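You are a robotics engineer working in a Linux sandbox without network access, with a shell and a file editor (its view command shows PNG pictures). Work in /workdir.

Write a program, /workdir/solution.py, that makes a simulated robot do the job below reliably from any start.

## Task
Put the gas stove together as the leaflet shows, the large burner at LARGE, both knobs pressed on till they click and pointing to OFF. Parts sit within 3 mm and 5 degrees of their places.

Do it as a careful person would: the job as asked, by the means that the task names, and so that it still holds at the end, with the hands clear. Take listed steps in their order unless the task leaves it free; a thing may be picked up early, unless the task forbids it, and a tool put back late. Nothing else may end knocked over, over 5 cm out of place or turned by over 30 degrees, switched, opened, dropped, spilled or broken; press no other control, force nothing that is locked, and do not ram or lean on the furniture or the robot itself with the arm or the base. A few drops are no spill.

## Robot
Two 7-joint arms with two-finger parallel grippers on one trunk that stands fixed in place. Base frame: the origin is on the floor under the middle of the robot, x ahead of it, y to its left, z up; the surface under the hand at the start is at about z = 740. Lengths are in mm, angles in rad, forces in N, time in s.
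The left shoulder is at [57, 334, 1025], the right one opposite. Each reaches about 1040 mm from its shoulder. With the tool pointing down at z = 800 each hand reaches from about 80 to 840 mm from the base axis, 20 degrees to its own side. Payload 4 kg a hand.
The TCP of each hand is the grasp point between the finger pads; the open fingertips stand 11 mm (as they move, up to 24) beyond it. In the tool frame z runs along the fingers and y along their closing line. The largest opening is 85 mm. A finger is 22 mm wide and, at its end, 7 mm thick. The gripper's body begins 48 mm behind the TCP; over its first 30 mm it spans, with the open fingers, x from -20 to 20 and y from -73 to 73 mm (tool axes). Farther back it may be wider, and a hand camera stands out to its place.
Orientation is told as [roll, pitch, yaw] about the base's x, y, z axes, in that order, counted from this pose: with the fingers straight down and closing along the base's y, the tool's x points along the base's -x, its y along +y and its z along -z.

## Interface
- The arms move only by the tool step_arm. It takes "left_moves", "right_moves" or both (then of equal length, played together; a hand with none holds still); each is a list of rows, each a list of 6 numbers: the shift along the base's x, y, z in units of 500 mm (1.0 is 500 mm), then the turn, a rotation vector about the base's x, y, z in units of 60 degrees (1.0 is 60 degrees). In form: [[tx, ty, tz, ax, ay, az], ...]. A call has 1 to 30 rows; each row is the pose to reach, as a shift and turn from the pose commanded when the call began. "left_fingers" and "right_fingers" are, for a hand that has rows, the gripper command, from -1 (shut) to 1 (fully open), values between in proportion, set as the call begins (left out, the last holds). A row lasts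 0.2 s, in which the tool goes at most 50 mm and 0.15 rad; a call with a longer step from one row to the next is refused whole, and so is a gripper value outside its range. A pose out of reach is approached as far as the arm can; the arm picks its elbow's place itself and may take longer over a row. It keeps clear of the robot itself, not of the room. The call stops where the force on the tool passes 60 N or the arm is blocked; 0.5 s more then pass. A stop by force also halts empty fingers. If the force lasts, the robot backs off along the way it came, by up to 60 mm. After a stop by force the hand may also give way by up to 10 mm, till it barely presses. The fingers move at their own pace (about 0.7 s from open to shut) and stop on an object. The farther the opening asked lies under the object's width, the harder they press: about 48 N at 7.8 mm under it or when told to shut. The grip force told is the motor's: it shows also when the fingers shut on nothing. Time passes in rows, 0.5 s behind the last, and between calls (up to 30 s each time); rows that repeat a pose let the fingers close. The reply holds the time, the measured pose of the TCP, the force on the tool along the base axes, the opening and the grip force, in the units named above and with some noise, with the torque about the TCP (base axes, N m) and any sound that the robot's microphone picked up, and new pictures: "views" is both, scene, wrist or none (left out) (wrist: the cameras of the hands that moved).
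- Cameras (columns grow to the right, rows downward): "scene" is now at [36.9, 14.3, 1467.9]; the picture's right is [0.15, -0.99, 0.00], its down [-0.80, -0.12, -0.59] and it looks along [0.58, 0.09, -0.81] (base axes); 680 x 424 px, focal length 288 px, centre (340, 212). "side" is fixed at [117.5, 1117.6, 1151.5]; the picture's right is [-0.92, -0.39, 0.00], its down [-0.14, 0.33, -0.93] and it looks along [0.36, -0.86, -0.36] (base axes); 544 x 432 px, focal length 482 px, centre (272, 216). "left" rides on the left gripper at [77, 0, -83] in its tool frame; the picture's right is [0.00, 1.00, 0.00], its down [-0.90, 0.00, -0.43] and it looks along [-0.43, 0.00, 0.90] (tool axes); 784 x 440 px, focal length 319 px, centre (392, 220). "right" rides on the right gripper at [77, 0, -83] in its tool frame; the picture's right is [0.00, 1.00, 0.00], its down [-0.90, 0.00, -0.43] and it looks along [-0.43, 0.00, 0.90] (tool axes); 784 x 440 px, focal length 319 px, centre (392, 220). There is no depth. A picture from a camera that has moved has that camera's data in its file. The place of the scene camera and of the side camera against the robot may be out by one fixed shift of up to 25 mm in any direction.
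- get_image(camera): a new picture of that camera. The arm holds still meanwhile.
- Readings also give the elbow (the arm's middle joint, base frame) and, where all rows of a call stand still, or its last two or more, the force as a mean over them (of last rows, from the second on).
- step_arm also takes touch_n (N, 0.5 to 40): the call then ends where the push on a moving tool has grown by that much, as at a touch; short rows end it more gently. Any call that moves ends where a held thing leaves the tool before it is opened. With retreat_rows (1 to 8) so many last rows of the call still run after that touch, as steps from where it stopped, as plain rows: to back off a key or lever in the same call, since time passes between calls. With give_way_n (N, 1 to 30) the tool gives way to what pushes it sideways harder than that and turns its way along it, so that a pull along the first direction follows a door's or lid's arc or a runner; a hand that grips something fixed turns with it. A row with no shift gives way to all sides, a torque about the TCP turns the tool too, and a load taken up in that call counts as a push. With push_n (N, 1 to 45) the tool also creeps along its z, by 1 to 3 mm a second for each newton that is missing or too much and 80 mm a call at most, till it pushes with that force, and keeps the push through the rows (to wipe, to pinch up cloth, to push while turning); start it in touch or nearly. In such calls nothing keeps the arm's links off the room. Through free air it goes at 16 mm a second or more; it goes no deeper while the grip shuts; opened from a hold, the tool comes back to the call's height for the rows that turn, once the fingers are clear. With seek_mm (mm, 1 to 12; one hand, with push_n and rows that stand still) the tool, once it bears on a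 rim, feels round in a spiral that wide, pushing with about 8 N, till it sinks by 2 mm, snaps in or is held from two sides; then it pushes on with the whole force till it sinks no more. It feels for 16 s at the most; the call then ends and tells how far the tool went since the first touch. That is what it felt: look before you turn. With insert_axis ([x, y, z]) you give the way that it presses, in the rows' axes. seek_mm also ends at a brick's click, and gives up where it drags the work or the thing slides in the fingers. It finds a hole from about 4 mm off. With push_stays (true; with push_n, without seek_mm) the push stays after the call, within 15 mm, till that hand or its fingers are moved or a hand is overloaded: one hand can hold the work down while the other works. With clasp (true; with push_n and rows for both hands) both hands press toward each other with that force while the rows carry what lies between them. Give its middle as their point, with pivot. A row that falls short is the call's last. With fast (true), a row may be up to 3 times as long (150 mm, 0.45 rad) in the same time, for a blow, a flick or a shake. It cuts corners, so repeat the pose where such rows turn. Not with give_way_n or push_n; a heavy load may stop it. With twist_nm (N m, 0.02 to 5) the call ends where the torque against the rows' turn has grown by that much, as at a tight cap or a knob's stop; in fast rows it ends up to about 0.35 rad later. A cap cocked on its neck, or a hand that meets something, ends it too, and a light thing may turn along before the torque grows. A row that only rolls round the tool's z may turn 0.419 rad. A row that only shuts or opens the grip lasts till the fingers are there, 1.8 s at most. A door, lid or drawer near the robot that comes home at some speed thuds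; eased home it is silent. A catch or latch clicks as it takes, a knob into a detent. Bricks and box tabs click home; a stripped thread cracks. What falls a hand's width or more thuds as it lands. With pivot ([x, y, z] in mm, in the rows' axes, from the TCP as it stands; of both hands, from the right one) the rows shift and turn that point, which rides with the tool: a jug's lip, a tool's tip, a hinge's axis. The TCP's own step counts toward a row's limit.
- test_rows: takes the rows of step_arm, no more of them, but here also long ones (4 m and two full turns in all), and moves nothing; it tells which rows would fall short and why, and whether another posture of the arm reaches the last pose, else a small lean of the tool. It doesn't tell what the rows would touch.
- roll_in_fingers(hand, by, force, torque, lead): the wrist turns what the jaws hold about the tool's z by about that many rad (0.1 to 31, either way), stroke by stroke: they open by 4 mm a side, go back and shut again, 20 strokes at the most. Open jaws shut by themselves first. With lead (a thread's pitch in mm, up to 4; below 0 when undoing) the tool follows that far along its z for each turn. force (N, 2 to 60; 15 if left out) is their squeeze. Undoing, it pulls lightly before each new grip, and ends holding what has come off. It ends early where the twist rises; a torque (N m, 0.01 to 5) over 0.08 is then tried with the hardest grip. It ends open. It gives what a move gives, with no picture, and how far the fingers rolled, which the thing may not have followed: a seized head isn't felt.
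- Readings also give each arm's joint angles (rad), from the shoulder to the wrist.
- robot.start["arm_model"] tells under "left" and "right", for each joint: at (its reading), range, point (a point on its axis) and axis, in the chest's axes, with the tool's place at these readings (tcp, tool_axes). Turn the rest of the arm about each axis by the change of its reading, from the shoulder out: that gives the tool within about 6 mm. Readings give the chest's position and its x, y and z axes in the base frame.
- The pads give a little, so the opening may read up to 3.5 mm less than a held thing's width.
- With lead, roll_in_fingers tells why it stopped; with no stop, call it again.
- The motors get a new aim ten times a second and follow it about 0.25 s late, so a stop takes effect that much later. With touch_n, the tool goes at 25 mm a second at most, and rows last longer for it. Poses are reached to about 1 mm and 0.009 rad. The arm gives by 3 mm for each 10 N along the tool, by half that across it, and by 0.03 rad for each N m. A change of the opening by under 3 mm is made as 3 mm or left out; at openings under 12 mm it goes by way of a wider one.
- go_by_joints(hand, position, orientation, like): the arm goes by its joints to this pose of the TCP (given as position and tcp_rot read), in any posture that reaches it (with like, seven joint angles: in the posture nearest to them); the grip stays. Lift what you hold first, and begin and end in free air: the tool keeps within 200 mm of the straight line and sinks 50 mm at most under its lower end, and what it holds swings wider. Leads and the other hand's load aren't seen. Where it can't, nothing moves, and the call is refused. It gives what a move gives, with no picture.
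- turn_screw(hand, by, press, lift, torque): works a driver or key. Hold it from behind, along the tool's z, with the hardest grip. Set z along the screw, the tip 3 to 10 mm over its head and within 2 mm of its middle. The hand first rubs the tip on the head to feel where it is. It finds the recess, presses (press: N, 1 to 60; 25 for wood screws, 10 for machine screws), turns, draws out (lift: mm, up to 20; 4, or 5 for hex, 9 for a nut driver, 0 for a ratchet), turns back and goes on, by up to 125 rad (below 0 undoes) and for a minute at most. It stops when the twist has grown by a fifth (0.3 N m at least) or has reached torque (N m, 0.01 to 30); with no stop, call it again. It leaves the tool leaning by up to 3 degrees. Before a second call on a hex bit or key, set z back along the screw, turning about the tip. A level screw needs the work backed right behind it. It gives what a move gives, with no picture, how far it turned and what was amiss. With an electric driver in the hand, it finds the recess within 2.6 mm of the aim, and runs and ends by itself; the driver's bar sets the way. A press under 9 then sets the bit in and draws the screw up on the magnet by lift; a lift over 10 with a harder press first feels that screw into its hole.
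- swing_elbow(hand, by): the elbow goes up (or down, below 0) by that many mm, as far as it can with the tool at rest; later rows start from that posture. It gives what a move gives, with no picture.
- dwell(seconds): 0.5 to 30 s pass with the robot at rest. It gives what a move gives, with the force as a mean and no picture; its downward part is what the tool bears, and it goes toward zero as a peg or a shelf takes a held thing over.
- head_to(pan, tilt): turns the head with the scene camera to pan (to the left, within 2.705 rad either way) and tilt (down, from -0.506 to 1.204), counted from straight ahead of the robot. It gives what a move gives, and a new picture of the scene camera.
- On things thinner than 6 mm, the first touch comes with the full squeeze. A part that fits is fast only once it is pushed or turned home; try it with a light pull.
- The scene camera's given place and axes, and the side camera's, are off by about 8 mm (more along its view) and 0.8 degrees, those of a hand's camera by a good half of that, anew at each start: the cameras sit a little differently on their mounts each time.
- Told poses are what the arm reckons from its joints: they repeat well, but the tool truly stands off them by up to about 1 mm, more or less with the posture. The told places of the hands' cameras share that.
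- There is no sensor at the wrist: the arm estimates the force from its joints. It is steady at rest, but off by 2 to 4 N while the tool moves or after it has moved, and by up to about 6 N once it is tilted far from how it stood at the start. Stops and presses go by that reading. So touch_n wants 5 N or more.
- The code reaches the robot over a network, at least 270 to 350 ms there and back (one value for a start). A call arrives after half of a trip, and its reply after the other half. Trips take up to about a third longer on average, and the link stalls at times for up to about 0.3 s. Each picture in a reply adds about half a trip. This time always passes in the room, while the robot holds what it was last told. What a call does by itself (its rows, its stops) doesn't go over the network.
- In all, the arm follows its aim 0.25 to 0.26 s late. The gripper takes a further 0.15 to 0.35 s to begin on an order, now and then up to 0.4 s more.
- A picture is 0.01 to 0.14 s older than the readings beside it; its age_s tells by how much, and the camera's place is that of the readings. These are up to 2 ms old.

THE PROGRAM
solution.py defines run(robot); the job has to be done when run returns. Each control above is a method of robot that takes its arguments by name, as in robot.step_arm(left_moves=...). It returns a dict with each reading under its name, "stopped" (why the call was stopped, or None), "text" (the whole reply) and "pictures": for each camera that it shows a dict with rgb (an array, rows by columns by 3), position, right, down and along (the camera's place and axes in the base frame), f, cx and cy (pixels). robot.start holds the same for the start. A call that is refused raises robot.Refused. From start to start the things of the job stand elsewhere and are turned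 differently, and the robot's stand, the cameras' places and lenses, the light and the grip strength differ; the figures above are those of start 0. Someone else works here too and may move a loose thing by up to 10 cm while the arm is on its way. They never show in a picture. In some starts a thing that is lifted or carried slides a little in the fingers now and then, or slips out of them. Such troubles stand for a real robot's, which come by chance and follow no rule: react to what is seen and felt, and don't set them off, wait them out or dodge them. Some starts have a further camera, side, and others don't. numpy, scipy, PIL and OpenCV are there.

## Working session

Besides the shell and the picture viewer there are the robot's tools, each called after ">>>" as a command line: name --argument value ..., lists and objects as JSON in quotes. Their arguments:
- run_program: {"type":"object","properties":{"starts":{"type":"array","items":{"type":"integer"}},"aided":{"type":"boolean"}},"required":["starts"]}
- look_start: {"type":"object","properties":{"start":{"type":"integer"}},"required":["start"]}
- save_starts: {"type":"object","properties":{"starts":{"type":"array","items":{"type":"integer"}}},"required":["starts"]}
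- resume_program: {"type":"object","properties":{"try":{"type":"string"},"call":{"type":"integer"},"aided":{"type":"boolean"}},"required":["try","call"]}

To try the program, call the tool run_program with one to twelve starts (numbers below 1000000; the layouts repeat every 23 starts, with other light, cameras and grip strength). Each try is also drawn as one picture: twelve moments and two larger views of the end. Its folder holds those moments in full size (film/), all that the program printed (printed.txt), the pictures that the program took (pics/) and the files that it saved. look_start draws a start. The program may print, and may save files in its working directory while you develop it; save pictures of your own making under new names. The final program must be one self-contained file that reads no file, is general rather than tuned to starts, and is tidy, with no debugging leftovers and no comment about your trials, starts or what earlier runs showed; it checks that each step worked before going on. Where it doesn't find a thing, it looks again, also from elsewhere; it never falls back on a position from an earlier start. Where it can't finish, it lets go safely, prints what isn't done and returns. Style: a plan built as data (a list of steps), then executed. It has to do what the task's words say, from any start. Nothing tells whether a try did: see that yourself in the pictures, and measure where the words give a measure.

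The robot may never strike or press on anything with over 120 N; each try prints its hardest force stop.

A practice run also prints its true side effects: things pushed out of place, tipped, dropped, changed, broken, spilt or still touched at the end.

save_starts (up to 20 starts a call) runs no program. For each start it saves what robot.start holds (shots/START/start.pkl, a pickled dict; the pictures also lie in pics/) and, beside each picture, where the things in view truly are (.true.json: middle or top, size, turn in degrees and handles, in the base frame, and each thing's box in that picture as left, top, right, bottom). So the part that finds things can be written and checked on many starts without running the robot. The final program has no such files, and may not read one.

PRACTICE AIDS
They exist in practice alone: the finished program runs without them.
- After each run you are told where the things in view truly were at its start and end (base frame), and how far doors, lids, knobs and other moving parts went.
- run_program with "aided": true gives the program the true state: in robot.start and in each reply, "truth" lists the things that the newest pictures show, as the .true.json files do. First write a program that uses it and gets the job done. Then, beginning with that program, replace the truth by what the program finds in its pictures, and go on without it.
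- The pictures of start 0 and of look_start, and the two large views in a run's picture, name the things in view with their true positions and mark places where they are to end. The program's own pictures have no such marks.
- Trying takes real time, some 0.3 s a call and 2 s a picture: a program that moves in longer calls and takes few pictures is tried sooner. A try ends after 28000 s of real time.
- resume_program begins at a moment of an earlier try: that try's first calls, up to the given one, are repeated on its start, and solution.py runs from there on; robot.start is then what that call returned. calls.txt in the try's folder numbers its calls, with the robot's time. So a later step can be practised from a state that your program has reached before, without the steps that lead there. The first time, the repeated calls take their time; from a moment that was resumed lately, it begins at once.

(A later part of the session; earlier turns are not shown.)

```bash
cd /workdir; cat src/50_plan.py src/54_scene.py
```

```text
# ---------------------------------------------------------------------------------------------
# The plan
# ---------------------------------------------------------------------------------------------

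@dataclass(frozen=True)
class Step:
    shape: Shape
    label: str          # the burner that the part belongs to
    fixture: Shape      # the burner post or the spindle that it goes round
    seat: float         # height of the seated part's underside over the stove top
    over: float         # height of the highest thing that it has to pass on its way down
    guides: tuple       # what it has to fit round or into
    press: bool = False

    def __str__(self):
        return f'the {self.shape.name} at {self.label}'

    def covers(self, other):
        return self.label == other.label and (other.shape in self.guides or self.press and other.shape is KNOB_RING)


STAGES = [
    lambda size: Step(TRAY, size, POST, 0, 16, (POST,)),
    lambda size: Step(CUP[size], size, POST, 3, 16, (POST,)),
    lambda size: Step(BURNER, size, POST, 22, 38, (CUP[size],)),
    lambda size: Step(FLAME_RING[size], size, POST, 22, 56, (CUP[size],)),
    lambda size: Step(LID[size], size, POST, 31, 56, (FLAME_RING[size], BURNER)),
    lambda size: Step(SUPPORT, size, POST, 0, 56, (TRAY,)),
    lambda size: Step(KNOB_RING, size, SPINDLE, 0, 20, (SPINDLE,)),
    lambda size: Step(KNOB, size, SPINDLE, 8, 20, (SPINDLE,), press=True),
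]
PLAN = [stage(size) for stage in STAGES for size in ('LARGE', 'SMALL')]


# ---------------------------------------------------------------------------------------------
# Grasps
# ---------------------------------------------------------------------------------------------

@dataclass
class Grasp:
    tool: Pose          # in the part's frame
    width: float
    opening: float      # on the way in
    cost: float

    @property
    def release(self):
        return max(self.opening - 4, min(self.width + 8, 85.0), 13.0)


# For each round part: where up its wall the pads meet it, how far the fingertips go beyond that, and how
# near to its underside they may come.
GRIP = {**{cup: (16.7, 8.7, 2.0) for cup in CUP.values()}, **{ring: (7.5, 3.0, 1.3) for ring in FLAME_RING.values()},
        **{lid: (8.5, 3.0, 5.5) for lid in LID.values()},
        BURNER: (23.0, 8.0, 9.0), KNOB_RING: (4.0, 2.0, 1.3), KNOB: (8.0, 4.0, 1.5)}
PAD_HALF_WIDTH = 11.0
TRAY_WALL_LEAN = 0.495
PITCH_LIMITS = (-0.9, 1.15)     # of a hand that works just over the table
YAWS = np.arange(24) * np.pi / 12


def pinch(tips, axes, width, opening, cost):
    return Grasp(Pose(tips - axes[:, 2] * fingertip(width), axes), width, opening, cost)


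def across(part, axes, depth, lowest, cost):
    """A roomy and a snug grasp across a round part; the pads' low corners stay at or over the height lowest."""
    width = 38.0 if part.shape is KNOB else 2 * part.shape.radius
    middle = part.pose.out(UP * GRIP[part.shape][0])
    downward = axes[:, 0] * (-1 if axes[2, 0] > 0 else 1)
    corner = depth * axes[:, 2] + PAD_HALF_WIDTH * downward
    lack = lowest + abs(axes[2, 1]) * (width / 2 + 10) - (middle + corner)[2]
    if lack > 0:
        level = vec(*downward[:2], 0) / norm(downward[:2])
        aside = 5 * (1 - np.arcsin(-downward[2]) / 0.8)
        corner += lack * UP + min(1.0, lack / 3) * (aside - corner @ level) * level
    tips = part.pose.into(middle + corner - PAD_HALF_WIDTH * downward)
    return [pinch(tips, part.pose.R.T @ axes, width, min(85.0, width + room), cost + extra)
            for room, extra in ((20, 0), (9, 4))]


def seating_grasps(shape):
    """The ways to hold a part so that it can be set into its seat."""
    if shape is TRAY:
        return [pinch(vec(0, 69.8 * side, 6.6), tool_axes(-TRAY_WALL_LEAN * side, 0, 0), 3.5, 9.0, 0)
                for side in (1, -1)]
    if shape is SUPPORT:
        return [pinch(54 * heading(np.pi / 4) + UP * 48, tool_axes(0, pitch, np.pi / 4 + yaw), 5.0, 28.0,
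                      cost + 12 * pitch ** 2)
                for yaw, cost in ((np.pi, 0), (0, 1.5)) for pitch in (0, -0.27, 0.27)]
    return [grasp for pitch in np.arange(-5, 7) * 0.135
            for yaw in (YAWS[np.abs(np.cos(YAWS)) > 0.4] if shape is KNOB else [0])
            for grasp in across(Thing(shape, Pose(np.zeros(3))), tool_axes(0, pitch, yaw), *GRIP[shape][1:],
                                14 * pitch ** 2)]


def look_alikes(shape, pose):
    """The poses that put the part just where this one does."""
    return [pose.spun(angle) for angle in (np.arange(0, 2 * np.pi - 1e-6, shape.period) if shape.period else YAWS)]


def moving_grasps(part, floor_z):
    """The ways to pick up a part as it lies; the more upright it can then be put down, the cheaper."""
    if part.shape not in GRIP:
        return [Grasp(spin @ grasp.tool, grasp.width, grasp.opening, grasp.cost)
                for grasp in seating_grasps(part.shape) for spin in look_alikes(part.shape, Pose(np.zeros(3)))]
    grasps = []
    for spin in np.arctan2(-part.pose.R[2, 0], part.pose.R[2, 1]) + YAWS:
        closing = part.pose.R @ heading(spin)
        yaw = np.arctan2(closing[1], closing[0]) - np.pi / 2
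        for pitch in np.arange(-9, 12) * 0.1 if abs(closing[2]) < 0.3 else []:
            axes = turn_between(heading(yaw + np.pi / 2), closing) @ tool_axes(0, pitch, yaw)
            axis = part.pose.R[:, 2] @ axes
            upright_pitch = np.arctan2(axis[0], -axis[2])
            lean = abs(upright_pitch - np.clip(upright_pitch, *PITCH_LIMITS))
            cost = 25 * lean + 2 * (pitch ** 2 + min(upright_pitch ** 2, 1.0)) + 30 * closing[2] ** 2
            grasps += across(part, axes, 8.0, floor_z + 1.0, cost)
    return grasps


def resting_poses(held, openings):
    """Tool poses that stand the held part on the floor at the origin, with its lean; the most upright few."""
    upright, poses = held.pose.R.T, []
    fingers = corners_of([block for opening in openings for block in finger_blocks(opening)])
    for lean in sorted(np.arange(-32, 33) * 0.05, key=abs):
        tool = Pose(np.zeros(3), turn(upright[:, 1] * lean) @ upright)
        part = Thing(held.shape, tool @ held.pose)
        tool = tool.shifted(-vec(*part.middle[:2], part.cloud(2.0)[:, 2].min() - 0.5))
        if tool.out(fingers)[:, 2].min() > -0.5 and tool.out(BODY_CORNERS)[:, 2].min() > 6 and tool.R[2, 2] < -0.3:
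            poses.append((tool, abs(lean)))
    return poses[:7:2]


def backed_off(tool, distance):
    return tool.shifted(-distance * tool.R[:, 2])


# ---------------------------------------------------------------------------------------------
# Keeping clear of things
# ---------------------------------------------------------------------------------------------

def patch(corner, first, second, spacing):
    """Points over the parallelogram with that corner and these two sides."""
    a, b = (np.linspace(0, 1, int(norm(side) / spacing) + 2) for side in (first, second))
    return (corner + a[:, None, None] * first + b[:, None] * second).reshape(-1, 3)


def walls_of(block, spacing):
    low, (x, y, z) = vec(*block.low), np.diag(vec(*block.high) - vec(*block.low))
    return np.vstack([patch(corner, side, z, spacing)
                      for corner, side in ((low, x), (low + y, x), (low, y), (low + x, y))])


def leaflet_cloud(leaflet):
    """Points on the leaning sheet and on the plate that it stands on."""
    foot, top, back, far_foot = leaflet_corners(leaflet)[:4]
    rims = [patch(end + 3 * UP, side - foot, 0 * UP, 5) for end in (foot, far_foot) for side in (top, back)]
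    return np.vstack([patch(foot, top - foot, far_foot - foot, 12), *rims])


class Obstacles:
    def __init__(self, points, stove, wall):
        self.points, self.stove, self.wall = points, stove, wall

    def headroom(self, points):
        """The least distance of the points from the table and the stove's body."""
        local = self.stove.into(points)
        return min(STOVE_BODY.distance(local).min(), local[:, 2].min() + STOVE_HEIGHT)

    def clearance(self, tool, opening, held=None, enough=25.0):
        """The least distance of the gripper, and of what it holds, from the things round it."""
        near = self.points[np.abs(self.points - (tool.p - 100 * tool.R[:, 2])).max(1) < 280]
        local = tool.into(near)
        local = local[(np.abs(local[:, :2]).max(1) < 100 + enough) & (local[:, 2] < 25 + enough)]
        least = min(block.distance(local).min(initial=enough) for block in finger_blocks(opening) + BODY_BLOCKS)
        corners = tool.out(BODY_CORNERS)
        least = min(least, self.headroom(corners), self.wall - corners[:, 0].max())
        if held is not None:
            part = Thing(held.shape, tool @ held.pose)
            local = part.pose.into(near)
            beyond = np.stack([np.hypot(local[:, 0], local[:, 1]) - held.shape.radius,
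                               np.maximum(-local[:, 2], local[:, 2] - held.shape.height)], 1)
            least = min(least, np.linalg.norm(np.maximum(beyond, 0), axis=1).min(initial=enough),
                        self.headroom(part.cloud(10.0)))
        return float(least)

    def hides(self, point, eye):
        """Whether something stands between the eye and the surroundings of the point."""
        ray = (eye - point) / norm(eye - point)
        along = (self.points - point) @ ray
        aside = np.linalg.norm(self.points - point - along[:, None] * ray, axis=1)
        return bool(((along > 12) & (along < norm(eye - point)) & (aside < 10)).any())

    def cost(self, hand, poses, opening):
        """How bad these poses are for the hand; infinite if it can't take one of them."""
        total, gap = max(hand.strain(pose) for pose in poses), np.inf
        for pose in poses:
            if total < np.inf and gap > 0.5:
                gap = min(gap, self.clearance(pose, opening))
        return np.inf if gap <= 0.5 else total + (max(0.0, 18 - gap) / 6) ** 2 + 4 * max(0.0, 3 - gap)

    def ways(self, start, goal):
        """Ways that might lead from start to goal, the simplest first."""
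        front = self.stove.p[0] - 30
        for leave, enter in ((0, 0), (70, 0), (0, 70), (140, 0), (70, 70), (0, 140)):
            out, into = backed_off(start, leave), backed_off(goal, enter)
            yield [out, into, goal]
            for rise in (0, 35, 80, 140):
                height = max(out.p[2], into.p[2]) + rise
                first, last = out.at_height(height), into.at_height(height)
                drawn_in = [pose.shifted(vec(front - pose.p[0], 0, 0)) for pose in (first, last)]
                for middle in ([], drawn_in[:1], drawn_in[1:], drawn_in):
                    for way in ([first, *middle, last], [*middle, last], [first, *middle]):
                        yield [out, *way, into, goal]

    def route(self, hand, start, goal, opening, held=None):
        """Poses to go through from start to goal, by the lowest way that is clear and within reach."""
        at_start, at_goal = (self.clearance(pose, opening, held) for pose in (start, goal))
        if at_goal < 0.5:
            raise Trouble(f'no room for the {hand.name} hand')
        best, widest = None, -np.inf
        for goals in self.ways(start, goal):
            poses = [pose for a, b in zip([start, *goals], goals) for pose in hand.between(a, b, 14.0, 0.15)]
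            if all(hand.strain(pose, slack=1.0) < np.inf for pose in poses[2:-1:2]):
                spare = np.inf
                for pose in poses:
                    # Near a tight start or goal the hand can't be asked to keep the full distance.
                    wanted = min(10.0, at_start - 1.5 + 0.1 * norm(pose.p - start.p),
                                 at_goal - 1.5 + 0.1 * norm(pose.p - goal.p))
                    gap = self.clearance(pose, opening, held)
                    spare = min(spare, gap - wanted if gap >= min(wanted, 3.0) else -np.inf)
                    if spare <= widest:
                        break
                if spare > widest:
                    best, widest = goals, spare
                if spare >= 0:
                    break
        if best is None:
            raise Trouble(f'no clear way for the {hand.name} hand')
        return [pose for before, pose in zip([start, *best], best)
                if norm(pose.p - before.p) > 0.5 or norm(pose.R - before.R) > 1e-3] or [goal]


# ---------------------------------------------------------------------------------------------
# What stands where
# ---------------------------------------------------------------------------------------------

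class Scene:
    """What is known of the work place, and how the hands get about in it."""

    def __init__(self, robot):
        self.robot = robot
        self.hands = [Hand(robot, 'left'), Hand(robot, 'right')]
        self.stove = None       # rough pose; each hand has its own exact one
        self.leaflet = None
        self.wall = np.inf      # x of the wall behind the table
        self.sides = {}         # label: 1 for the stove's left, -1 for its right
        self.loose = []         # parts that lie about
        self.fitted = {}        # step: its part, in the stove's frame
        self.table_places = []  # where parts have stood

    def stove_for(self, hand):
        return hand.stove or self.stove

    def hand_for(self, point):
        return self.hands[int(point[1] < 0)]

    def seat(self, hand, step):
        return self.stove_for(hand) @ Pose(FIXTURE_AT[step.fixture, self.sides[step.label]] + UP * step.seat)

    def ground(self, hand, points):
        """The points let down on the stove top or the table."""
        stove = self.stove_for(hand)
        local = stove.into(points) * (1, 1, 0)
        local[..., 2] = np.where(STOVE_BODY.distance(local - 30 * UP) < -4, 0, -STOVE_HEIGHT)
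        return stove.out(local)

    def on_stove(self, hand, steps=PLAN):
        """The posts and spindles, and the fitted parts of these steps."""
        things = [Thing(shape, Pose(place)) for (shape, _), place in FIXTURE_AT.items()]
        things += [self.fitted[step] for step in steps if step in self.fitted]
        return [Thing(thing.shape, self.stove_for(hand) @ thing.pose) for thing in things]

    def stack(self, hand, step):
        """What else is at the step's place."""
        return [thing for thing in self.on_stove(hand, [other for other in PLAN if other is not step])
                if norm((thing.pose.p - self.seat(hand, step).p)[:2]) < 20]

    def obstacles(self, hand, without=None, seating=None):
        """What the hand has to keep clear of, bar one loose part and what the step named seating builds on."""
        stove, fixed = self.stove_for(hand), self.on_stove(hand)
        if seating is not None:
            beneath = {seating.fixture} | {step.shape for step in PLAN[:PLAN.index(seating)]}
            fixed = [thing for thing in fixed
                     if thing.shape not in beneath or norm((thing.pose.p - self.seat(hand, seating).p)[:2]) > 20]
        clouds = [thing.cloud() for thing in self.loose + fixed if thing is not without]
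        clouds += [stove.out(walls_of(STOVE_BODY, 7.0)), stove.out(walls_of(GAS_PIPE, 6.0))]
        if self.leaflet is not None:
            clouds.append(leaflet_cloud(self.leaflet))
        return Obstacles(np.vstack(clouds), stove, self.wall)

    def free_spots(self, hand, shape):
        """Places on the table with room for the part, the handiest first."""
        known = np.vstack([self.stove.out(STOVE_BODY.corners()), *self.table_places])
        table, points = cv2.convexHull(known[:, :2].astype(np.float32)), self.obstacles(hand).points
        middle, options = self.stove.p + vec(-20, 450 * hand.side, 0), []
        for spot in self.ground(hand, square(middle, 270, 30.0).reshape(-1, 3)):
            inside = cv2.pointPolygonTest(table, (float(spot[0]), float(spot[1])), True)
            room = np.linalg.norm((points - spot)[:, :2], axis=1).min() - shape.radius
            if spot[2] < self.stove.p[2] - 30 and inside > 20 and room > 12:
                options.append((norm(spot - middle) / 100 - min(room, 130) / 25 - min(inside, 110) / 40, spot))
        spots = []
        for _, spot in sorted(options, key=lambda option: option[0]):
            if all(norm(spot - other) > 55 for other in spots):
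                spots.append(spot)
        return spots[:6]

    def travel(self, hand, goal, opening=None, step=FREE):
        widest = max(hand.opening, opening or 0)
        goals = self.obstacles(hand).route(hand, hand.aim, goal, widest, hand.held)
        log('travel', hand.name, [g.p.round() for g in goals], hand.angles(goal))  #DEV
        hand.move(*goals, step=step, opening=opening)

    def rest(self, hand):
        if norm(hand.tool.p - hand.rest.p) < 5:
            return
        try:
            self.travel(hand, hand.rest)
        except Trouble:
            hand.move(backed_off(hand.aim, 80), step=20.0)
        if np.abs(hand.joints - REST_JOINTS).max() > 0.45 or norm(hand.tool.p - hand.rest.p) > 5:
            hand.go_to_rest()

    def use(self, hand):
        """Gets the other hand out of the way."""
        for other in self.hands:
            if other is not hand:
                self.rest(other)

    def shut_over(self, hand, point):
        """Brings the shut fingertips over the point; gives the tool pose that has them on it."""
        obstacles, options = self.obstacles(hand), []
        for yaw in YAWS + self.stove_for(hand).yaw:
            pose = Pose(point + UP * fingertip(0), tool_axes(0, 0, yaw))
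            cost = obstacles.cost(hand, [pose.shifted(UP * 20)], 0.0)
            options.append((cost + 0.3 * abs(hand.angles(pose)[2] - hand.angles(hand.aim)[2]), pose))
        pose = min(options, key=lambda option: option[0])[1]
        self.use(hand)
        self.travel(hand, pose.shifted(UP * 20), opening=0.0)
        return pose
```

```bash
cd /workdir; cat src/57_scout.py
```

```text
# ---------------------------------------------------------------------------------------------
# Looking round
# ---------------------------------------------------------------------------------------------

SURVEYS = [((-100, 470), (130, 480), (310, 380)),       # places to look at, from the stove's middle
           ((-140, 400), (60, 560), (280, 520)),
           ((-170, 600), (150, 330), (330, 280))]
EXAMINED = 3.0          # the score of a part that was looked at from all round
GOOD_FIT = 0.42


class Scout(Scene):
    """Finds the stove and the parts with the hands' cameras."""

    def __init__(self, robot):
        super().__init__(robot)
        self.last_seen = {}     # shape: where a part that is missing was last
        self.fallen = set()     # shapes of which a missing part may lie in any posture

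    def prepare(self):
        for hand in self.hands:
            hand.go_to_rest()
        self.find_stove()
        vote = sum(self.calibrate_hand(hand) for hand in self.hands)
        log('vote', vote)  #DEV
        if abs(vote) < 0.3:
            raise Trouble('the labels LARGE and SMALL could not be read')
        self.sides = {'LARGE': int(np.sign(vote)), 'SMALL': -int(np.sign(vote))}
        self.find_leaflet()
        for places in SURVEYS:
            for hand in self.hands:
                if Counter(step.shape for step in PLAN) - Counter(thing.shape for thing in self.loose):
                    self.survey(hand, places)

    # ----- taking pictures

    def look_from(self, hand, pose):
        """A picture from that pose; None if the hand can't get there."""
        self.use(hand)
        try:
            self.travel(hand, pose, opening=85.0)
        except Trouble as trouble:  #DEV
            log('look_from', trouble)  #DEV
            return None  #DEV
        except Trouble:
            return None
        return hand.look()

    def view_of(self, hand, point, distance, lowest=0.0):
        """A picture of the point from as nearly above as the hand can; None if it can't."""
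        obstacles, options = self.obstacles(hand), []
        for short in (0, 60, 120, 200):
            target = point - short * heading(np.arctan2(*(point - hand.shoulder)[1::-1]))
            for pitch in (0.3, 0.1, -0.1, -0.3):
                for twist in (0.35, 0.9, 1.6):
                    yaw = np.arctan2(*(target - hand.shoulder)[1::-1]) + twist * hand.side
                    pose = looking_at(target, distance, pitch, yaw)
                    pose = pose.at_height(max(pose.p[2], lowest))
                    options.append((hand.strain(pose) + short / 40 + (0.3 - pitch) * 2 + 0.3 * twist, pose))
        for cost, pose in sorted(options, key=lambda option: option[0])[:12]:
            view = self.look_from(hand, pose) if cost < np.inf and obstacles.clearance(pose, 85.0) > 20 else None
            if view is not None:
                return view
        return None

    def views_round(self, hand, point, distance, count, slant=0.6):
        """Pictures of the point from different sides, each about that far off the vertical."""
        obstacles, options, views = self.obstacles(hand), [], []
        for farther in (0, 50, 120):
            for pitch in (-0.45, -0.2, 0.05, 0.3, 0.7):
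                for yaw in YAWS[::2]:
                    pose = looking_at(point, distance + farther, pitch, yaw)
                    if hand.strain(pose) < np.inf and obstacles.clearance(pose, 85.0) > 18:
                        ray = pose.R @ CAMERA_ALONG
                        options.append((hand.strain(pose) + farther / 50 + 4 * abs(np.arccos(-ray[2]) - slant)
                                        + 2 * max(0.0, pitch - 0.3) + 4 * obstacles.hides(point, pose.out(CAMERA_AT)),
                                        ray, pose))
        for _ in range(count + 3):
            if options and len(views) < count:
                options.sort(key=lambda option: option[0] + sum(
                    6 * max(0.0, 1 - norm(option[1] - view.camera.R[:, 2]) / (1.6 * slant)) for view in views))
                view = self.look_from(hand, options.pop(0)[2])
                views += [view] if view is not None else []
        return views

    # ----- the stove and the leaflet

    def find_stove(self):
        for x, y, z in ((400, 110, 1060), (330, 300, 1100), (500, 20, 1100)):
            for hand in self.hands:
                hand.move(Pose(vec(x, y * hand.side, z), tool_axes(0, 0.1, 0.1 * hand.side)), opening=85.0)
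                self.stove = locate_stove(hand.look())
                if self.stove is not None:
                    log('stove', self.stove.p, self.stove.yaw)  #DEV
                    return
                hand.move(hand.rest)
        raise Trouble('the stove was not found')

    def calibrate_hand(self, hand):
        """Looks at the stove's marks from all round and feels its top; returns what the labels read."""
        views = []
        for x, y, distance, pitch, twist in (
                (-75, 85, 290, 0.2, 0.3), (-65, 95, 200, -0.25, 0.4), (-65, 110, 190, 0.0, 1.6),
                (-70, 100, 250, 0.35, 1.9), (-60, 95, 210, 0.0, 3.1), (-90, 60, 290, 0.1, 2.6),
                (-70, 100, 250, 0.0, 1.0), (-70, 80, 230, 0.2, 2.2), (-80, 100, 260, 0.0, 0.5)):
            point = self.stove.out(vec(x, y * hand.side, 0))
            pose = looking_at(point, distance, pitch, np.arctan2(*(point - hand.shoulder)[1::-1]) + twist * hand.side)
            view = self.look_from(hand, pose) if hand.strain(pose) < np.inf else None
            views += [view] if view is not None else []
            if len(views) >= 6:
                _, stove, error = calibrate(views, self.stove)
                log('calib', hand.name, stove.p, np.degrees(stove.yaw), error)  #DEV
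                if error < 0.3:
                    self.stove = stove
                    top = self.feel_height(hand, stove.out(vec(-75, 30 * hand.side, 0)))
                    hand.mount, hand.stove, _ = calibrate(views, stove, top=top)
                    log('calib', top, hand.mount.p, hand.stove.p)  #DEV
                    return label_vote(views, hand.stove)
        raise Trouble(f"the {hand.name} hand's camera could not be calibrated")

    def feel_height(self, hand, point):
        """The height of the surface at about this point, by a light touch of the fingertips."""
        pose = self.shut_over(hand, point)
        touched = hand.feel(pose.shifted(-10 * UP), 6.0, step=3.0)
        height = hand.tool.p[2] - fingertip(0)
        hand.move(pose.shifted(UP * 20), step=15.0)
        if not touched or abs(height - point[2]) > 5:
            raise Trouble('the fingers did not meet the stove top where it was seen')
        return height

    def follow_stove(self):
        """Looks whether the stove still stands where it did, and measures it anew if not."""
        for hand in self.hands:
            views = self.views_round(hand, hand.stove.out(vec(-135, 20, 0)), 290, 2, slant=0.35)
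            for guess in [hand.stove] + [locate_stove(view) for view in views]:
                _, stove, error = calibrate(views, guess, hand.mount, hand.stove.p[2]) if guess else (0, 0, np.inf)
                log('follow', hand.name, error, stove and stove.p - hand.stove.p)  #DEV
                if views and error < 0.3:
                    if norm(stove.out(STOVE_MARKS[0][0]) - hand.stove.out(STOVE_MARKS[0][0])) < 2.5:
                        return
                    hand.stove = self.stove = stove
                    break

    def find_leaflet(self):
        for x, y in ((130, 40), (170, 120), (100, -60)):
            for hand in sorted(self.hands, key=lambda h: -h.side * self.stove.p[1]):
                view = self.view_of(hand, self.stove.out(vec(x, y * hand.side, -STOVE_HEIGHT)), 400, lowest=1040)
                self.leaflet = view and locate_leaflet(self.table_in(hand, view), self.stove)
                if self.leaflet is not None:
                    log('leaflet', self.leaflet.p, np.degrees(self.leaflet.yaw))  #DEV
                    return
        raise Trouble('the leaflet was not found')

    # ----- parts that stand upright on the table

    def table_in(self, hand, view):
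        stove = self.stove_for(hand)
        hidden = view.outline(stove.out(STOVE_BODY.corners()), 3) | view.outline(stove.out(GAS_PIPE.corners()), 3)
        if self.leaflet is not None:
            hidden |= view.outline(leaflet_corners(self.leaflet), 3)
        return Floor(view, stove.p[2] - STOVE_HEIGHT, view.free & (1 - hidden) & view.table_top())

    def survey(self, hand, places):
        """Looks over the hand's side of the table."""
        depths = []
        for x, y in places:
            point = self.stove.p + vec(x, y * hand.side, -STOVE_HEIGHT)
            view = self.view_of(hand, point, 340)
            if view is not None:
                self.take_in(hand, view, point, 420)
                depths.append(table_depth(self.table_in(hand, view)))
        if max(depths, default=0) > self.stove.p[0] + 300:
            self.wall = min(self.wall, max(depths))
        log('wall', self.wall, depths)  #DEV

    def take_in(self, hand, view, centre, half):
        """Brings the list of loose parts up to date with what the view shows round centre."""
        floor = self.table_in(hand, view)
        green = view.colour('green') * floor.free
        for thing in list(self.loose):
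            if sample(green, view.project(thing.cloud())).mean() > 0.6 and refine(view, thing).score < 0.55:
                log('  gone', thing.shape.name, thing.pose.p)  #DEV
                self.miss(thing)
        for rough in find_parts(floor, SHAPES, centre, half):
            seen = refine(view, rough)
            score, rivals = rough.score + seen.score, [thing for thing in self.loose if same_place(seen, thing)]
            if seen.score < 0.3 or score < 1.3 or any(thing.score == EXAMINED for thing in rivals):
                continue
            if len(rivals) == 1 and rivals[0].shape is seen.shape:
                if score > rivals[0].score or norm(seen.pose.p - rivals[0].pose.p) > 4:
                    rivals[0].pose, rivals[0].score = seen.pose, score
            elif all(score > thing.score for thing in rivals):
                log('  seen', rough.shape.name, seen.pose.p, round(np.degrees(seen.pose.yaw)), '%.2f %.2f' % (rough.score, seen.score), [t.shape.name for t in rivals])  #DEV
                self.loose = [thing for thing in self.loose if thing not in rivals]
                self.loose.append(Thing(seen.shape, seen.pose, score))
                self.table_places.append(seen.pose.p)

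    # ----- parts that are missing

    def miss(self, thing, fallen=False):
        """Notes that a part is no longer where it was."""
        self.loose = [other for other in self.loose if other is not thing]
        self.last_seen[thing.shape] = thing.middle
        if fallen or thing.score == EXAMINED:
            self.fallen.add(thing.shape)

    def open_ground(self, hand, view):
        """Mask of where the view would show no edges if no part lay there."""
        stove = self.stove_for(hand)
        top = Block((*vec(*STOVE_BODY.low[:2]) + 9, 0), (*vec(*STOVE_BODY.high[:2]) - 9, 0))
        mask = cv2.erode(self.table_in(hand, view).free, disc(3)) | view.outline(stove.out(top.corners()), 0)
        for block in STOVE_PRINT:
            mask &= 1 - view.outline(stove.out(block.corners()), 2)
        return mask

    def examine(self, shape, place):
        """The part that lies at about that place, from close pictures all round; None if there is none."""
        hand = self.hand_for(place)
        views = self.views_round(hand, place + UP * 12, 160 + 1.6 * shape.radius, 3)
        if len(views) < 2:
            return None
        known, ground = self.loose + self.on_stove(hand), partial(self.ground, hand)
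        thing = find_posture([Sighting(view, shape, known, view.free) for view in views], shape, place, known, ground)
        log('examine', shape.name, place, thing.middle, 'tilt', np.degrees(thing.pose.tilt), thing.score, pic=(views, thing, known))  #DEV
        log_case('examine', self, hand, shape, place, views)  #DEV
        if thing.score < GOOD_FIT:
            return None
        for axis in (UP, -UP):
            flat = thing.turned(turn_between(thing.pose.R[:, 2], axis))
            if thing.pose.R[:, 2] @ axis > 0.997 and abs(height_over(ground, flat)) < 2:
                thing = flat.shifted(-UP * height_over(ground, flat))
        return Thing(shape, thing.pose, EXAMINED)

    def hunt(self, shape, centre, tried):
        """Looks round centre for a part in any posture, but not at the places tried, to which it adds."""
        hand = self.hand_for(centre)
        centre, known = self.ground(hand, centre), self.loose + self.on_stove(hand)
        views = self.views_round(hand, centre, 330, 2, slant=0.3)
        sightings = [Sighting(view, shape, known, self.open_ground(hand, view)) for view in views]
        log_case('hunt', self, hand, shape, centre, views)  #DEV
        for place in strange_places(sightings, shape, self.ground(hand, square(centre, 320, 4.0)), 3):
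            if sum(norm(place - other) < 15 for other in tried) < 2:
                tried.append(place)
                thing = self.examine(shape, place)
                if thing is not None:
                    self.loose.append(thing)
                    return

    def search(self, shape):
        """Looks for a part in one place after another, and pauses after each."""
        near, tried = self.last_seen.get(shape), []
        if shape not in self.fallen:
            if near is not None:
                hand = self.hand_for(near)
                view = self.view_of(hand, self.ground(hand, near), 320)
                yield view and self.take_in(hand, view, near, 320)
            for places in SURVEYS[1:]:
                for hand in sorted(self.hands, key=lambda h: near is None or h is not self.hand_for(near)):
                    yield self.survey(hand, places)
        centres = [self.stove.out(vec(x, y * side, 0)) for side in (1, -1) for x in (-120, 80, 280)
                   for y in (120, 340, 560) if x < 200 or y > 200]
        if near is not None:
            centres = [near, *sorted(centres, key=lambda centre: norm(centre - near))]
        for centre in centres:
            yield self.hunt(shape, centre, tried)

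    def find(self, step):
        """The loose parts that this step could use, those that have fallen first, then those on its side."""
        wanted = sum(other.shape is step.shape and other not in self.fitted for other in PLAN)

        def known():
            return sorted((thing for thing in self.loose if thing.shape is step.shape), key=lambda t: -t.score)[:wanted]

        if len(known()) < wanted:
            for _ in self.search(step.shape):
                if len(known()) == wanted:
                    self.fallen.discard(step.shape)
                    break
        if not known():
            raise Unfinished(f'no {step.shape.name} was found')
        side = self.sides[step.label]
        return sorted(known(), key=lambda thing: (thing.score != EXAMINED, -side * thing.pose.p[1]))
```

```bash
cd /workdir; cat src/60_job.py
```

```text
# ---------------------------------------------------------------------------------------------
# The job
# ---------------------------------------------------------------------------------------------

STAND_OFF = 60.0        # from a grasp back to where the hand looks at the part
HOVER = 9.0             # of a carried part over what it has to pass
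ATTEMPTS = 9            # at each step
AS_CALIBRATED = (1.0, 1.0, 0.05, 0.001, 0.001, 0.001)


@dataclass
class Transfer:
    """How a hand takes a part, and where its tool seats it (None if the part is only to be put down again)."""
    hand: Hand
    grasp: Grasp
    pick: Pose
    place: Pose | None
    cost: float


class Job(Scout):
    def __init__(self, robot):
        super().__init__(robot)
        self.attempts = Counter()
        self.pressed = {}       # step: whether its part was heard to click
        self.in_doubt = False   # whether something on the stove may have been disturbed

    def is_done(self, step):
        return step in self.fitted and (not step.press or step in self.pressed)

    # ----- choosing a grasp

    def aiming_pose(self, hand, step, seated, held, opening, obstacles):
        """From where the hand's camera sees both the part in the fingers and its place."""
        hover = seated.shifted(UP * (step.over - step.seat + HOVER))
        if step.shape in (TRAY, SUPPORT):
            return hover
        target = self.seat(hand, step).p + UP * (step.over - step.seat - 10)
        for rise in (12, 35, 55, 75):
            eye, ray = hover.out(CAMERA_AT) + UP * rise, hover.R @ vec(-0.12, 0, 1)
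            pose = hover.shifted(UP * rise + target - (eye + ray * (target[2] - eye[2]) / ray[2]))
            if obstacles.clearance(pose, opening, held) > 14:
                break
        return pose

    def place_options(self, hand, step, grasp, obstacles):
        """Tool poses that seat a part held in that grasp, with their costs."""
        options, held = [], Thing(step.shape, grasp.tool.inverse())
        for seat in look_alikes(step.shape, self.seat(hand, step)):
            tool = seat @ grasp.tool
            if hand.strain(tool) < np.inf:
                aiming = self.aiming_pose(hand, step, tool, held, grasp.opening, obstacles)
                cost = obstacles.cost(hand, [tool, aiming, backed_off(tool, STAND_OFF)], grasp.opening)
                options.append((cost + (aiming.p[2] - tool.p[2] - step.over + step.seat - HOVER) / 40, tool))
        return [option for option in options if option[0] < np.inf]

    def round_part(self, hand, part, step):
        """The obstacles at a loose part; one that lies almost in its seat is taken as it would be set."""
        in_seat = norm((part.pose.p - self.seat(hand, step).p)[:2]) < 6
        return self.obstacles(hand, part, step if in_seat else None)

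    @staticmethod
    def pick_cost(hand, obstacles, tool, grasp):
        cost = obstacles.cost(hand, [tool, backed_off(tool, 25), backed_off(tool, STAND_OFF), tool.shifted(UP * 20)],
                              grasp.opening)
        if cost == np.inf or obstacles.headroom(tool.out(corners_of(finger_blocks(grasp.width)))) < 0:
            return np.inf
        return (cost + grasp.cost + 0.1 * abs(hand.angles(tool)[2] - hand.angles(hand.aim)[2])
                + max(0.0, -hand.side * tool.p[1]) / 100)

    def hands_near(self, part):
        return [hand for hand in self.hands if norm((part.pose.p - hand.shoulder)[:2]) < 920]

    def direct_transfers(self, part, step):
        """Ways to take the part straight to its seat."""
        found = []
        for hand in self.hands_near(part) if part.pose.tilt < 0.5 else []:
            round_part, round_seat = self.round_part(hand, part, step), self.obstacles(hand, part, step)
            for grasp in sorted(seating_grasps(step.shape), key=lambda g: g.cost):
                if len(found) > 20 and grasp.cost > min(t.cost for t in found) + 1.5:
                    break
                picks = [pose @ grasp.tool for pose in look_alikes(step.shape, part.pose)]
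                picks = [(self.pick_cost(hand, round_part, pick, grasp), pick) for pick in picks]
                picks = [pick for pick in picks if pick[0] < np.inf]
                places = self.place_options(hand, step, grasp, round_seat) if picks else []
                for pick_cost, pick in picks if places else []:
                    yaw = hand.angles(pick)[2]
                    cost, place = min(((cost + 0.2 * abs(hand.angles(tool)[2] - yaw), tool) for cost, tool in places),
                                      key=lambda option: option[0])
                    found.append(Transfer(hand, grasp, pick, place, pick_cost + cost))
        return found

    def moving_transfers(self, part, step):
        """Ways to pick the part up only to put it down in a better place or posture."""
        found = []
        for hand in self.hands_near(part):
            obstacles = self.round_part(hand, part, step)
            for grasp in moving_grasps(part, self.ground(hand, part.middle)[2]):
                pick = part.pose @ grasp.tool
                found.append(Transfer(hand, grasp, pick, None, self.pick_cost(hand, obstacles, pick, grasp)))
        return [transfer for transfer in found if transfer.cost < np.inf]

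    def lifted(self, part, pick, hand, grasp):
        """The pose over the pick at which the part is free of what it lay in or by."""
        obstacles, held = self.obstacles(hand, part), Thing(part.shape, grasp.tool.inverse())
        poses = [pick.shifted(UP * rise) for rise in (20, 35, 50, 70, 90)]
        return next((pose for pose in poses if obstacles.clearance(pose, grasp.width, held) > 5), poses[2])

    def is_feasible(self, part, step, transfer):
        """Whether there are clear ways for the transfer, and the robot says that it can go them."""
        hand, grasp, pick = transfer.hand, transfer.grasp, transfer.pick
        self.use(hand)
        try:
            goals = self.obstacles(hand).route(hand, hand.aim, backed_off(pick, STAND_OFF), grasp.opening)
            goals += [pick, self.lifted(part, pick, hand, grasp)]
            if transfer.place is not None:
                obstacles, held = self.obstacles(hand, part), Thing(step.shape, grasp.tool.inverse())
                aiming = self.aiming_pose(hand, step, transfer.place, held, grasp.width, obstacles)
                goals += [*obstacles.route(hand, goals[-1], aiming, grasp.width, held), transfer.place]
        except Trouble:
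            log('  no route')  #DEV
            return False
        return hand.can_reach(goals)

    def choose(self, step):
        """The part to take for this step, and how."""
        parts = self.find(step)
        for group in ([part for part in parts if part.score == EXAMINED], parts):
            for kind in (self.direct_transfers, self.moving_transfers):
                for part in group:
                    transfers = sorted(kind(part, step), key=lambda transfer: transfer.cost)
                    for transfer in transfers[:6] + transfers[6::4][:14]:
                        if self.is_feasible(part, step, transfer):
                            log('transfer', transfer.hand.name, 'cost %.1f' % transfer.cost, transfer.pick.p, transfer.hand.angles(transfer.pick), '->', transfer.place and transfer.hand.angles(transfer.place))  #DEV
                            return part, transfer
        for part in parts:
            self.miss(part)
        raise Trouble(f'no hand can take the {step.shape.name} where it was seen')

    # ----- taking a part

    def take(self, part, step, transfer):
        """Looks at the part from close by, grips it and lifts it."""
        hand, grasp, planned = transfer.hand, transfer.grasp, part.pose
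        self.travel(hand, backed_off(transfer.pick, STAND_OFF), opening=max(grasp.opening, 30.0))
        view, spin = hand.look(), 0.1 if part.shape.period else 0.001
        if planned.tilt < 0.01:
            seen = refine(view, part, (3, 3, 0.4, 0.001, 0.001, spin))
        else:
            seen = fit_edges([view], part, (0.7, 0.7, 0.2, 0.01, 0.01, 0.01))
        log('before grasp', seen.pose.p - part.pose.p, np.degrees(wrap(seen.pose.yaw - part.pose.yaw)), seen.score, pic=(view, seen))  #DEV
        self.take_in(hand, view, planned.p, 170)
        if seen.score < GOOD_FIT or norm(rotvec_of(seen.pose.R @ planned.R.T)) > 0.25 or part not in self.loose:
            if part.pose is planned:
                self.miss(part)
            raise Trouble(f'the {part.shape.name} is not where it was seen')
        part.pose, pick = seen.pose, seen.pose @ planned.inverse() @ transfer.pick
        if self.round_part(hand, part, step).clearance(pick, grasp.opening) < -0.5:
            raise Trouble(f'something now lies close by the {part.shape.name}')
        hand.move(backed_off(pick, min(part.shape.height + 6, 35)), step=20.0, opening=grasp.opening)
        if not hand.feel(pick, 10.0) or norm(hand.tool.p - pick.p) < 2.5:
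            hand.grip(max(grasp.width - 11, 0.0))
            log('grip', hand.opening - grasp.width, hand.tool.p - pick.p, hand.force)  #DEV
            if max(1.0, grasp.width - 3.6) < hand.opening < grasp.width + 3.0:
                lifted = self.lifted(part, pick, hand, grasp)
                self.loose.remove(part)
                hand.held, hand.grasp, hand.clicked = Thing(part.shape, grasp.tool.inverse()), grasp, False
                hand.move(lifted, step=10.0)
                return
            hand.grip(grasp.release)
        self.miss(part, fallen=True)
        hand.move(backed_off(hand.aim, STAND_OFF), step=20.0)
        raise Trouble(f'the fingers did not get hold of the {part.shape.name}')

    def see_held(self, hand, view):
        """Measures how the part lies in the fingers now."""
        shape, tool = hand.held.shape, view.tool
        expected = Thing(shape, tool @ hand.held.pose)
        large, spin = shape in (TRAY, SUPPORT), 0.15 if shape is KNOB else 0.005
        pivot = tool.out(UP * (fingertip(hand.opening) - 6))

        def fit(swings, sags, reach, spread, frame=tool.R):
            shifts = np.stack(np.meshgrid(*(np.arange(-r, r + 0.1, 0.7) for r in reach)), -1).reshape(-1, 3) @ tool.R.T
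            guesses = [expected.turned(turn(tool.R @ vec(sag, swing, 0)), pivot)
                       for swing in swings for sag in (sags if large else [0])]
            guesses = sorted(((*best_shift(view, thing, shifts), thing) for thing in guesses), key=lambda g: -g[1])
            return max((fit_edges([view], thing.shifted(shift), spread, frame=frame) for shift, _, thing in guesses[:6]),
                       key=lambda thing: thing.score)

        loose = (3, 3, 3, 0.06, 0.1, 0.06) if large else (3, 1.5, 3, 0.01, 0.15, spin)
        near = (17.5, 1.4, 2.8) if shape is TRAY else (2.8, 1.4, 2.8)
        level = fit([0], [0], near, (2, 2, 1.5, 0.002, 0.002, spin), expected.pose.R)
        free = fit([0], np.arange(-5, 6) * 0.03, near, loose)
        swung = norm(free.pose.R[:, 2] - expected.pose.R[:, 2]) > 0.035 and free.score > level.score + 0.03
        best = free if large or swung else level
        log('held', 'level', tool.into(level.pose.p) - hand.held.pose.p, '%.2f' % level.score, 'free', tool.into(free.pose.p) - hand.held.pose.p, np.degrees(rotvec_of(free.pose.R @ expected.pose.R.T) @ tool.R), '%.2f' % free.score, pic=(view, best))  #DEV
        if best.score < 0.6:
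            wide = fit(np.arange(-8, 9) * 0.09, (-0.07, 0, 0.07), (9.8, 0.7, 9.8), loose)
            log('held wide', tool.into(wide.pose.p) - hand.held.pose.p, np.degrees(rotvec_of(wide.pose.R @ expected.pose.R.T) @ tool.R), '%.2f' % wide.score, pic=(view, wide))  #DEV
            best = wide if wide.score > best.score + 0.08 else best
        if best.score > 0.3:
            hand.held = Thing(shape, tool.inverse() @ best.pose)
        return best

    def let_go(self, hand):
        hand.held = None
        hand.grip(hand.grasp.release)
        hand.move(backed_off(hand.aim, STAND_OFF), step=15.0)

    def put_down(self, hand):
        """Puts the held part on a free place of the table, as upright as the hand can."""
        self.see_held(hand, hand.look())
        obstacles, held, options = self.obstacles(hand), hand.held, []
        rests = resting_poses(held, (hand.opening, hand.grasp.release))
        for rank, spot in enumerate(self.free_spots(hand, held.shape)):
            for rest, lean in rests:
                for yaw in YAWS:
                    tool = flat_pose(spot, yaw) @ rest
                    poses = [tool, tool.shifted(UP * 25), backed_off(tool, STAND_OFF)]
                    cost = obstacles.cost(hand, poses, hand.grasp.release) + 25 * lean + 0.3 * rank
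                    options.append((cost + 0.3 * abs(hand.angles(tool)[2] - hand.angles(hand.aim)[2]), tool, lean))
        options = sorted((option for option in options if option[0] < np.inf), key=lambda option: option[0])
        for _, tool, lean in options[:8] + options[8::5][:16]:
            try:
                goals = obstacles.route(hand, hand.aim, tool.shifted(UP * 25), hand.opening, held)
            except Trouble:
                continue
            if hand.can_reach([*goals, tool]):
                break
        else:
            raise Trouble(f'there is no place to put the {held.shape.name} down')
        log('put down', tool.p, hand.angles(tool), 'lean', lean)  #DEV
        hand.move(*goals, step=CARRY)
        hand.feel(tool.shifted(-3 * UP), 8.0, step=3.0)
        log('down', hand.tool.p - tool.p, hand.force, hand.opening)  #DEV
        self.miss(Thing(held.shape, tool @ held.pose), fallen=True)
        self.let_go(hand)

    # ----- setting it in

    def see_seat(self, hand, step, view, held):
        """Where the part has to go, from what it fits round; as calibrated, where that does not show well."""
        seat, stack, found = self.seat(hand, step), self.stack(hand, step), []
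        for guide in (thing for thing in stack if thing.shape in step.guides):
            others = [thing for thing in stack if thing is not guide] + [held]
            seen = refine(view, guide, AS_CALIBRATED, others, search=1.5)
            if guide.shape is SPINDLE:
                seen = fit_edges([view], seen, AS_CALIBRATED, others, reaches=(4.0, 4.0))
            log('guide', guide.shape.name, seen.pose.p - guide.pose.p, seen.pose.p - seat.p, '%.2f' % seen.score, pic=(view, seen, others))  #DEV
            found.append(seen if seen.score > GOOD_FIT else Thing(guide.shape, guide.pose, seen.score))
        if max(thing.score for thing in found) < 0.25 and self.attempts[step] % 3 == 1:
            self.in_doubt = True
            raise Trouble(f'the place for {step} does not look as it should')
        return Pose(vec(*np.mean([thing.pose.p[:2] for thing in found], axis=0), seat.p[2]), seat.R)

    def line_up(self, hand, step):
        """Looks at the held part and its place; gives the tool pose that seats it."""
        view = hand.look()
        held = self.see_held(hand, view)
        if held.score < 0.3:
            raise Trouble(f'the {step.shape.name} does not lie in the fingers as it should')
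        seat, R = self.see_seat(hand, step, view, held), turn_between(held.pose.R[:, 2], UP) @ held.pose.R
        spin = wrap(seat.yaw - Pose(seat.p, R).yaw, step.shape.period) if step.shape.period else 0.0
        place = Pose(seat.p, R).spun(spin) @ hand.held.pose.inverse()
        obstacles = self.obstacles(hand, seating=step)
        if (hand.strain(place, slack=1.0) == np.inf or obstacles.clearance(place, hand.grasp.release) < 0
                or obstacles.headroom(place.out(corners_of(finger_blocks(hand.opening)))) < -1.5):
            raise Trouble(f'the {step.shape.name} has slid too far in the fingers')
        return place

    def aim(self, hand, step, place, pace):
        self.travel(hand, self.aiming_pose(hand, step, place, hand.held, hand.opening, self.obstacles(hand)), step=pace)

    def set_in(self, hand, step, place):
        """Carries the held part to its seat and lowers it till it rests there."""
        slack = 7.0 if step.press else 2.2
        for attempt in range(4):
            for look in range(3):
                self.aim(hand, step, place, CARRY if attempt == look == 0 else 15.0)
                place = self.line_up(hand, step)
                if norm(rotvec_of(place.R @ hand.tool.R.T)) < 0.04:
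                    break
            place = inject_offset(step, place)  #DEV
            hover = place.shifted(UP * (step.over - step.seat + HOVER))
            hand.move(hover.at_height(max(hover.p[2], hand.aim.p[2])), hover, step=15.0)
            hand.feel(place.shifted(-2.0 * UP), 9.0, step=3.0)
            log('down', hand.tool.p - place.p, hand.force, hand.opening)  #DEV
            if (hand.tool.p - place.p)[2] > slack and attempt >= 1:
                hand.play([hand.aim] * 3, push_n=9.0, seek_mm=4.0, insert_axis=[0.0, 0.0, -1.0])
                log('sought', hand.tool.p - place.p, hand.force, hand.opening)  #DEV
            if (hand.tool.p - place.p)[2] < slack:
                return
            hand.move(hand.aim.at_height(hover.p[2]), step=10.0)
        self.in_doubt = True
        raise Trouble(f'{step} does not go into its seat')

    def sits_right(self, hand, step, views):
        """Whether the views show the step's part in its seat; it counts as fitted if so."""
        seat, others = self.seat(hand, step), self.stack(hand, step)
        level = fit_edges(views, refine(views[0], Thing(step.shape, seat), ON_A_SURFACE, others, search=2.5),
                          ON_A_SURFACE, others)
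        free = fit_edges(views, level, (2, 2, 2, 0.06, 0.06, 0.1), others)
        cocked = free.score > level.score + 0.08 and free.cloud(2.0)[:, 2].min() > seat.p[2] - 0.7
        seen = free if cocked else level
        twist = abs(wrap(seen.pose.yaw - seat.yaw, step.shape.period)) if step.shape.period else 0.0
        log('check', len(views), level.pose.p - seat.p, '%.2f' % level.score, 'free', free.pose.p - seat.p, np.degrees(free.pose.tilt), '%.2f' % free.score, 'twist', np.degrees(twist), pic=(views, seen, others))  #DEV
        if seen.score < 0.5 or norm(seen.pose.p - seat.p) > 2.8 or seen.pose.tilt > 0.07 or twist > 0.06:
            return False
        self.fitted[step] = Thing(step.shape, hand.stove.inverse() @ level.pose)
        return True

    def confirm(self, hand, step, views=()):
        """Makes sure that the step's part sits right, from all round if need be; it counts as missing if not."""
        if views and self.sits_right(hand, step, views):
            return True
        part = Thing(step.shape, self.seat(hand, step))
        self.fitted[step] = Thing(step.shape, hand.stove.inverse() @ part.pose)
        views = self.views_round(hand, part.middle, 160 + 1.2 * step.shape.radius, 3)
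        if views and self.sits_right(hand, step, views):
            return True
        del self.fitted[step]
        self.pressed.pop(step, None)
        self.miss(part, fallen=True)
        return False

    def press_home(self, step):
        """Presses on the part with the shut fingertips till it clicks."""
        hand = self.hand_for(self.seat(self.hands[0], step).p)
        pose = self.shut_over(hand, self.seat(hand, step).p + UP * step.shape.height)
        hand.move(pose.shifted(UP * 7), step=10.0)
        hand.clicked = False
        for force in (25.0, 40.0):
            if not hand.clicked:
                hand.feel(pose.shifted(-30 * UP), force, step=1.5)
                log('pressed', force, hand.tool.p - pose.p, hand.force, hand.clicked)  #DEV
                hand.move(pose.shifted(UP * 4), step=10.0)
        if not hand.clicked:
            hand.play([hand.aim] * 25, push_n=45.0)
            log('pressed', 45.0, hand.tool.p - pose.p, hand.force, hand.clicked)  #DEV
        self.pressed[step] = hand.clicked
        hand.move(pose.shifted(UP * 20), step=10.0)
        self.travel(hand, pose.shifted(UP * 50), opening=50.0)
        if not self.confirm(hand, step, [hand.look()]):
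            raise Trouble(f'{step} does not sit right after the press')

    def fit(self, step):
        """Takes a part for the step and seats it; or only stands it up, if it can't be seated as it lies."""
        part, transfer = self.choose(step)
        hand = transfer.hand
        self.take(part, step, transfer)
        if transfer.place is None:
            self.put_down(hand)
            return
        self.set_in(hand, step, transfer.place)
        self.let_go(hand)
        if hand.clicked and step.press:
            self.pressed[step] = True
        if not self.confirm(hand, step, [hand.look()]):
            raise Trouble(f'{step} does not sit right')

    # ----- keeping things in order

    def review(self):
        """Looks whether the stove and the uppermost parts on it are still as they should be."""
        self.follow_stove()
        uppermost = [step for step in PLAN
                     if step in self.fitted and not any(other.covers(step) for other in self.fitted)]
        for label, fixture in dict.fromkeys((step.label, step.fixture) for step in uppermost):
            steps = [step for step in uppermost if (step.label, step.fixture) == (label, fixture)]
            hand = self.hand_for(self.seat(self.hands[0], steps[0]).p)
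            distance = 170 + max(step.shape.radius for step in steps)
            views = self.views_round(hand, self.seat(hand, steps[0]).p + UP * 10, distance, 2, slant=0.4)
            for step in steps:
                if not self.confirm(hand, step, views):
                    print(f'Found {step} out of its place.')
        self.in_doubt = False

    def tidy_up(self, step):
        """Deals with what the last trouble has left: a part that fell or is still held, doubts about the stove."""
        for hand in self.hands:
            if hand.dropped is not None:
                part, hand.dropped = hand.dropped, None
                self.miss(part, fallen=True)
                hand.grip(hand.grasp.release)
                hand.move(backed_off(hand.aim, STAND_OFF), step=15.0)
                if norm((part.pose.p - self.seat(hand, step).p)[:2]) < 25 and not self.confirm(hand, step):
                    self.last_seen[part.shape] = part.middle
            if hand.held is not None:
                self.put_down(hand)
        if self.in_doubt:
            self.review()

    def carry_out(self):
        """Works through the plan; a step that goes wrong is tried again."""
        reviewed, step = False, PLAN[0]
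        while not reviewed or not all(map(self.is_done, PLAN)):
            try:
                self.tidy_up(step)
                step = next((step for step in PLAN if not self.is_done(step)), PLAN[-1])
                log('=====', step)  #DEV
                reviewed = False
                if step not in self.fitted:
                    self.count(step)
                    self.fit(step)
                elif not self.is_done(step):
                    self.press_home(step)
                else:
                    self.review()
                    reviewed = True
            except (Trouble, self.robot.Refused) as trouble:
                print(f'At {step}: {trouble}.')
                log('TROUBLE', trouble)  #DEV
                self.count('troubles', 8 * ATTEMPTS)

    def count(self, what, most=ATTEMPTS):
        self.attempts[what] += 1
        if self.attempts[what] > most:
            raise Unfinished(f'too many attempts: {what}')

    def get_ready(self):
        for _ in range(3):
            try:
                return self.prepare()
            except (Trouble, self.robot.Refused) as trouble:
                print(f'Getting ready: {trouble}.')
                for hand in self.hands:
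                    hand.move(hand.aim.at_height(max(hand.aim.p[2], 980)), step=20.0)
        raise Unfinished('the work place could not be made out')

    def leave(self):
        """Puts down whatever is still held and takes the hands away."""
        for hand in self.hands:
            for action in (self.put_down, self.lower_and_let_go, self.rest):
                try:
                    if self.stove is not None and (hand.held is not None or action == self.rest):
                        action(hand)
                except (Trouble, self.robot.Refused) as trouble:
                    print(f'Leaving: {trouble}.')

    def lower_and_let_go(self, hand):
        hand.feel(hand.aim.at_height(TABLE_Z), 8.0)
        self.let_go(hand)


def run(robot):
    robot = Spy(robot)  #DEV
    job = Job(robot)
    try:
        job.get_ready()
        dev_hook(job)  #DEV
        job.carry_out()
    except (Unfinished, Trouble, robot.Refused) as reason:
        print(f'Stopped: {reason}.')
    except Exception:  #DEV
        import traceback; traceback.print_exc(); log(traceback.format_exc())  #DEV
    job.leave()
    dump()  #DEV
    left_over = [str(step) for step in PLAN if not job.is_done(step)]
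    left_over += [f'{step} (pressed, but no click was heard)' for step, clicked in job.pressed.items() if not clicked]
    print(f'Not done: {", ".join(left_over)}.' if left_over else 'The stove is put together.')
```

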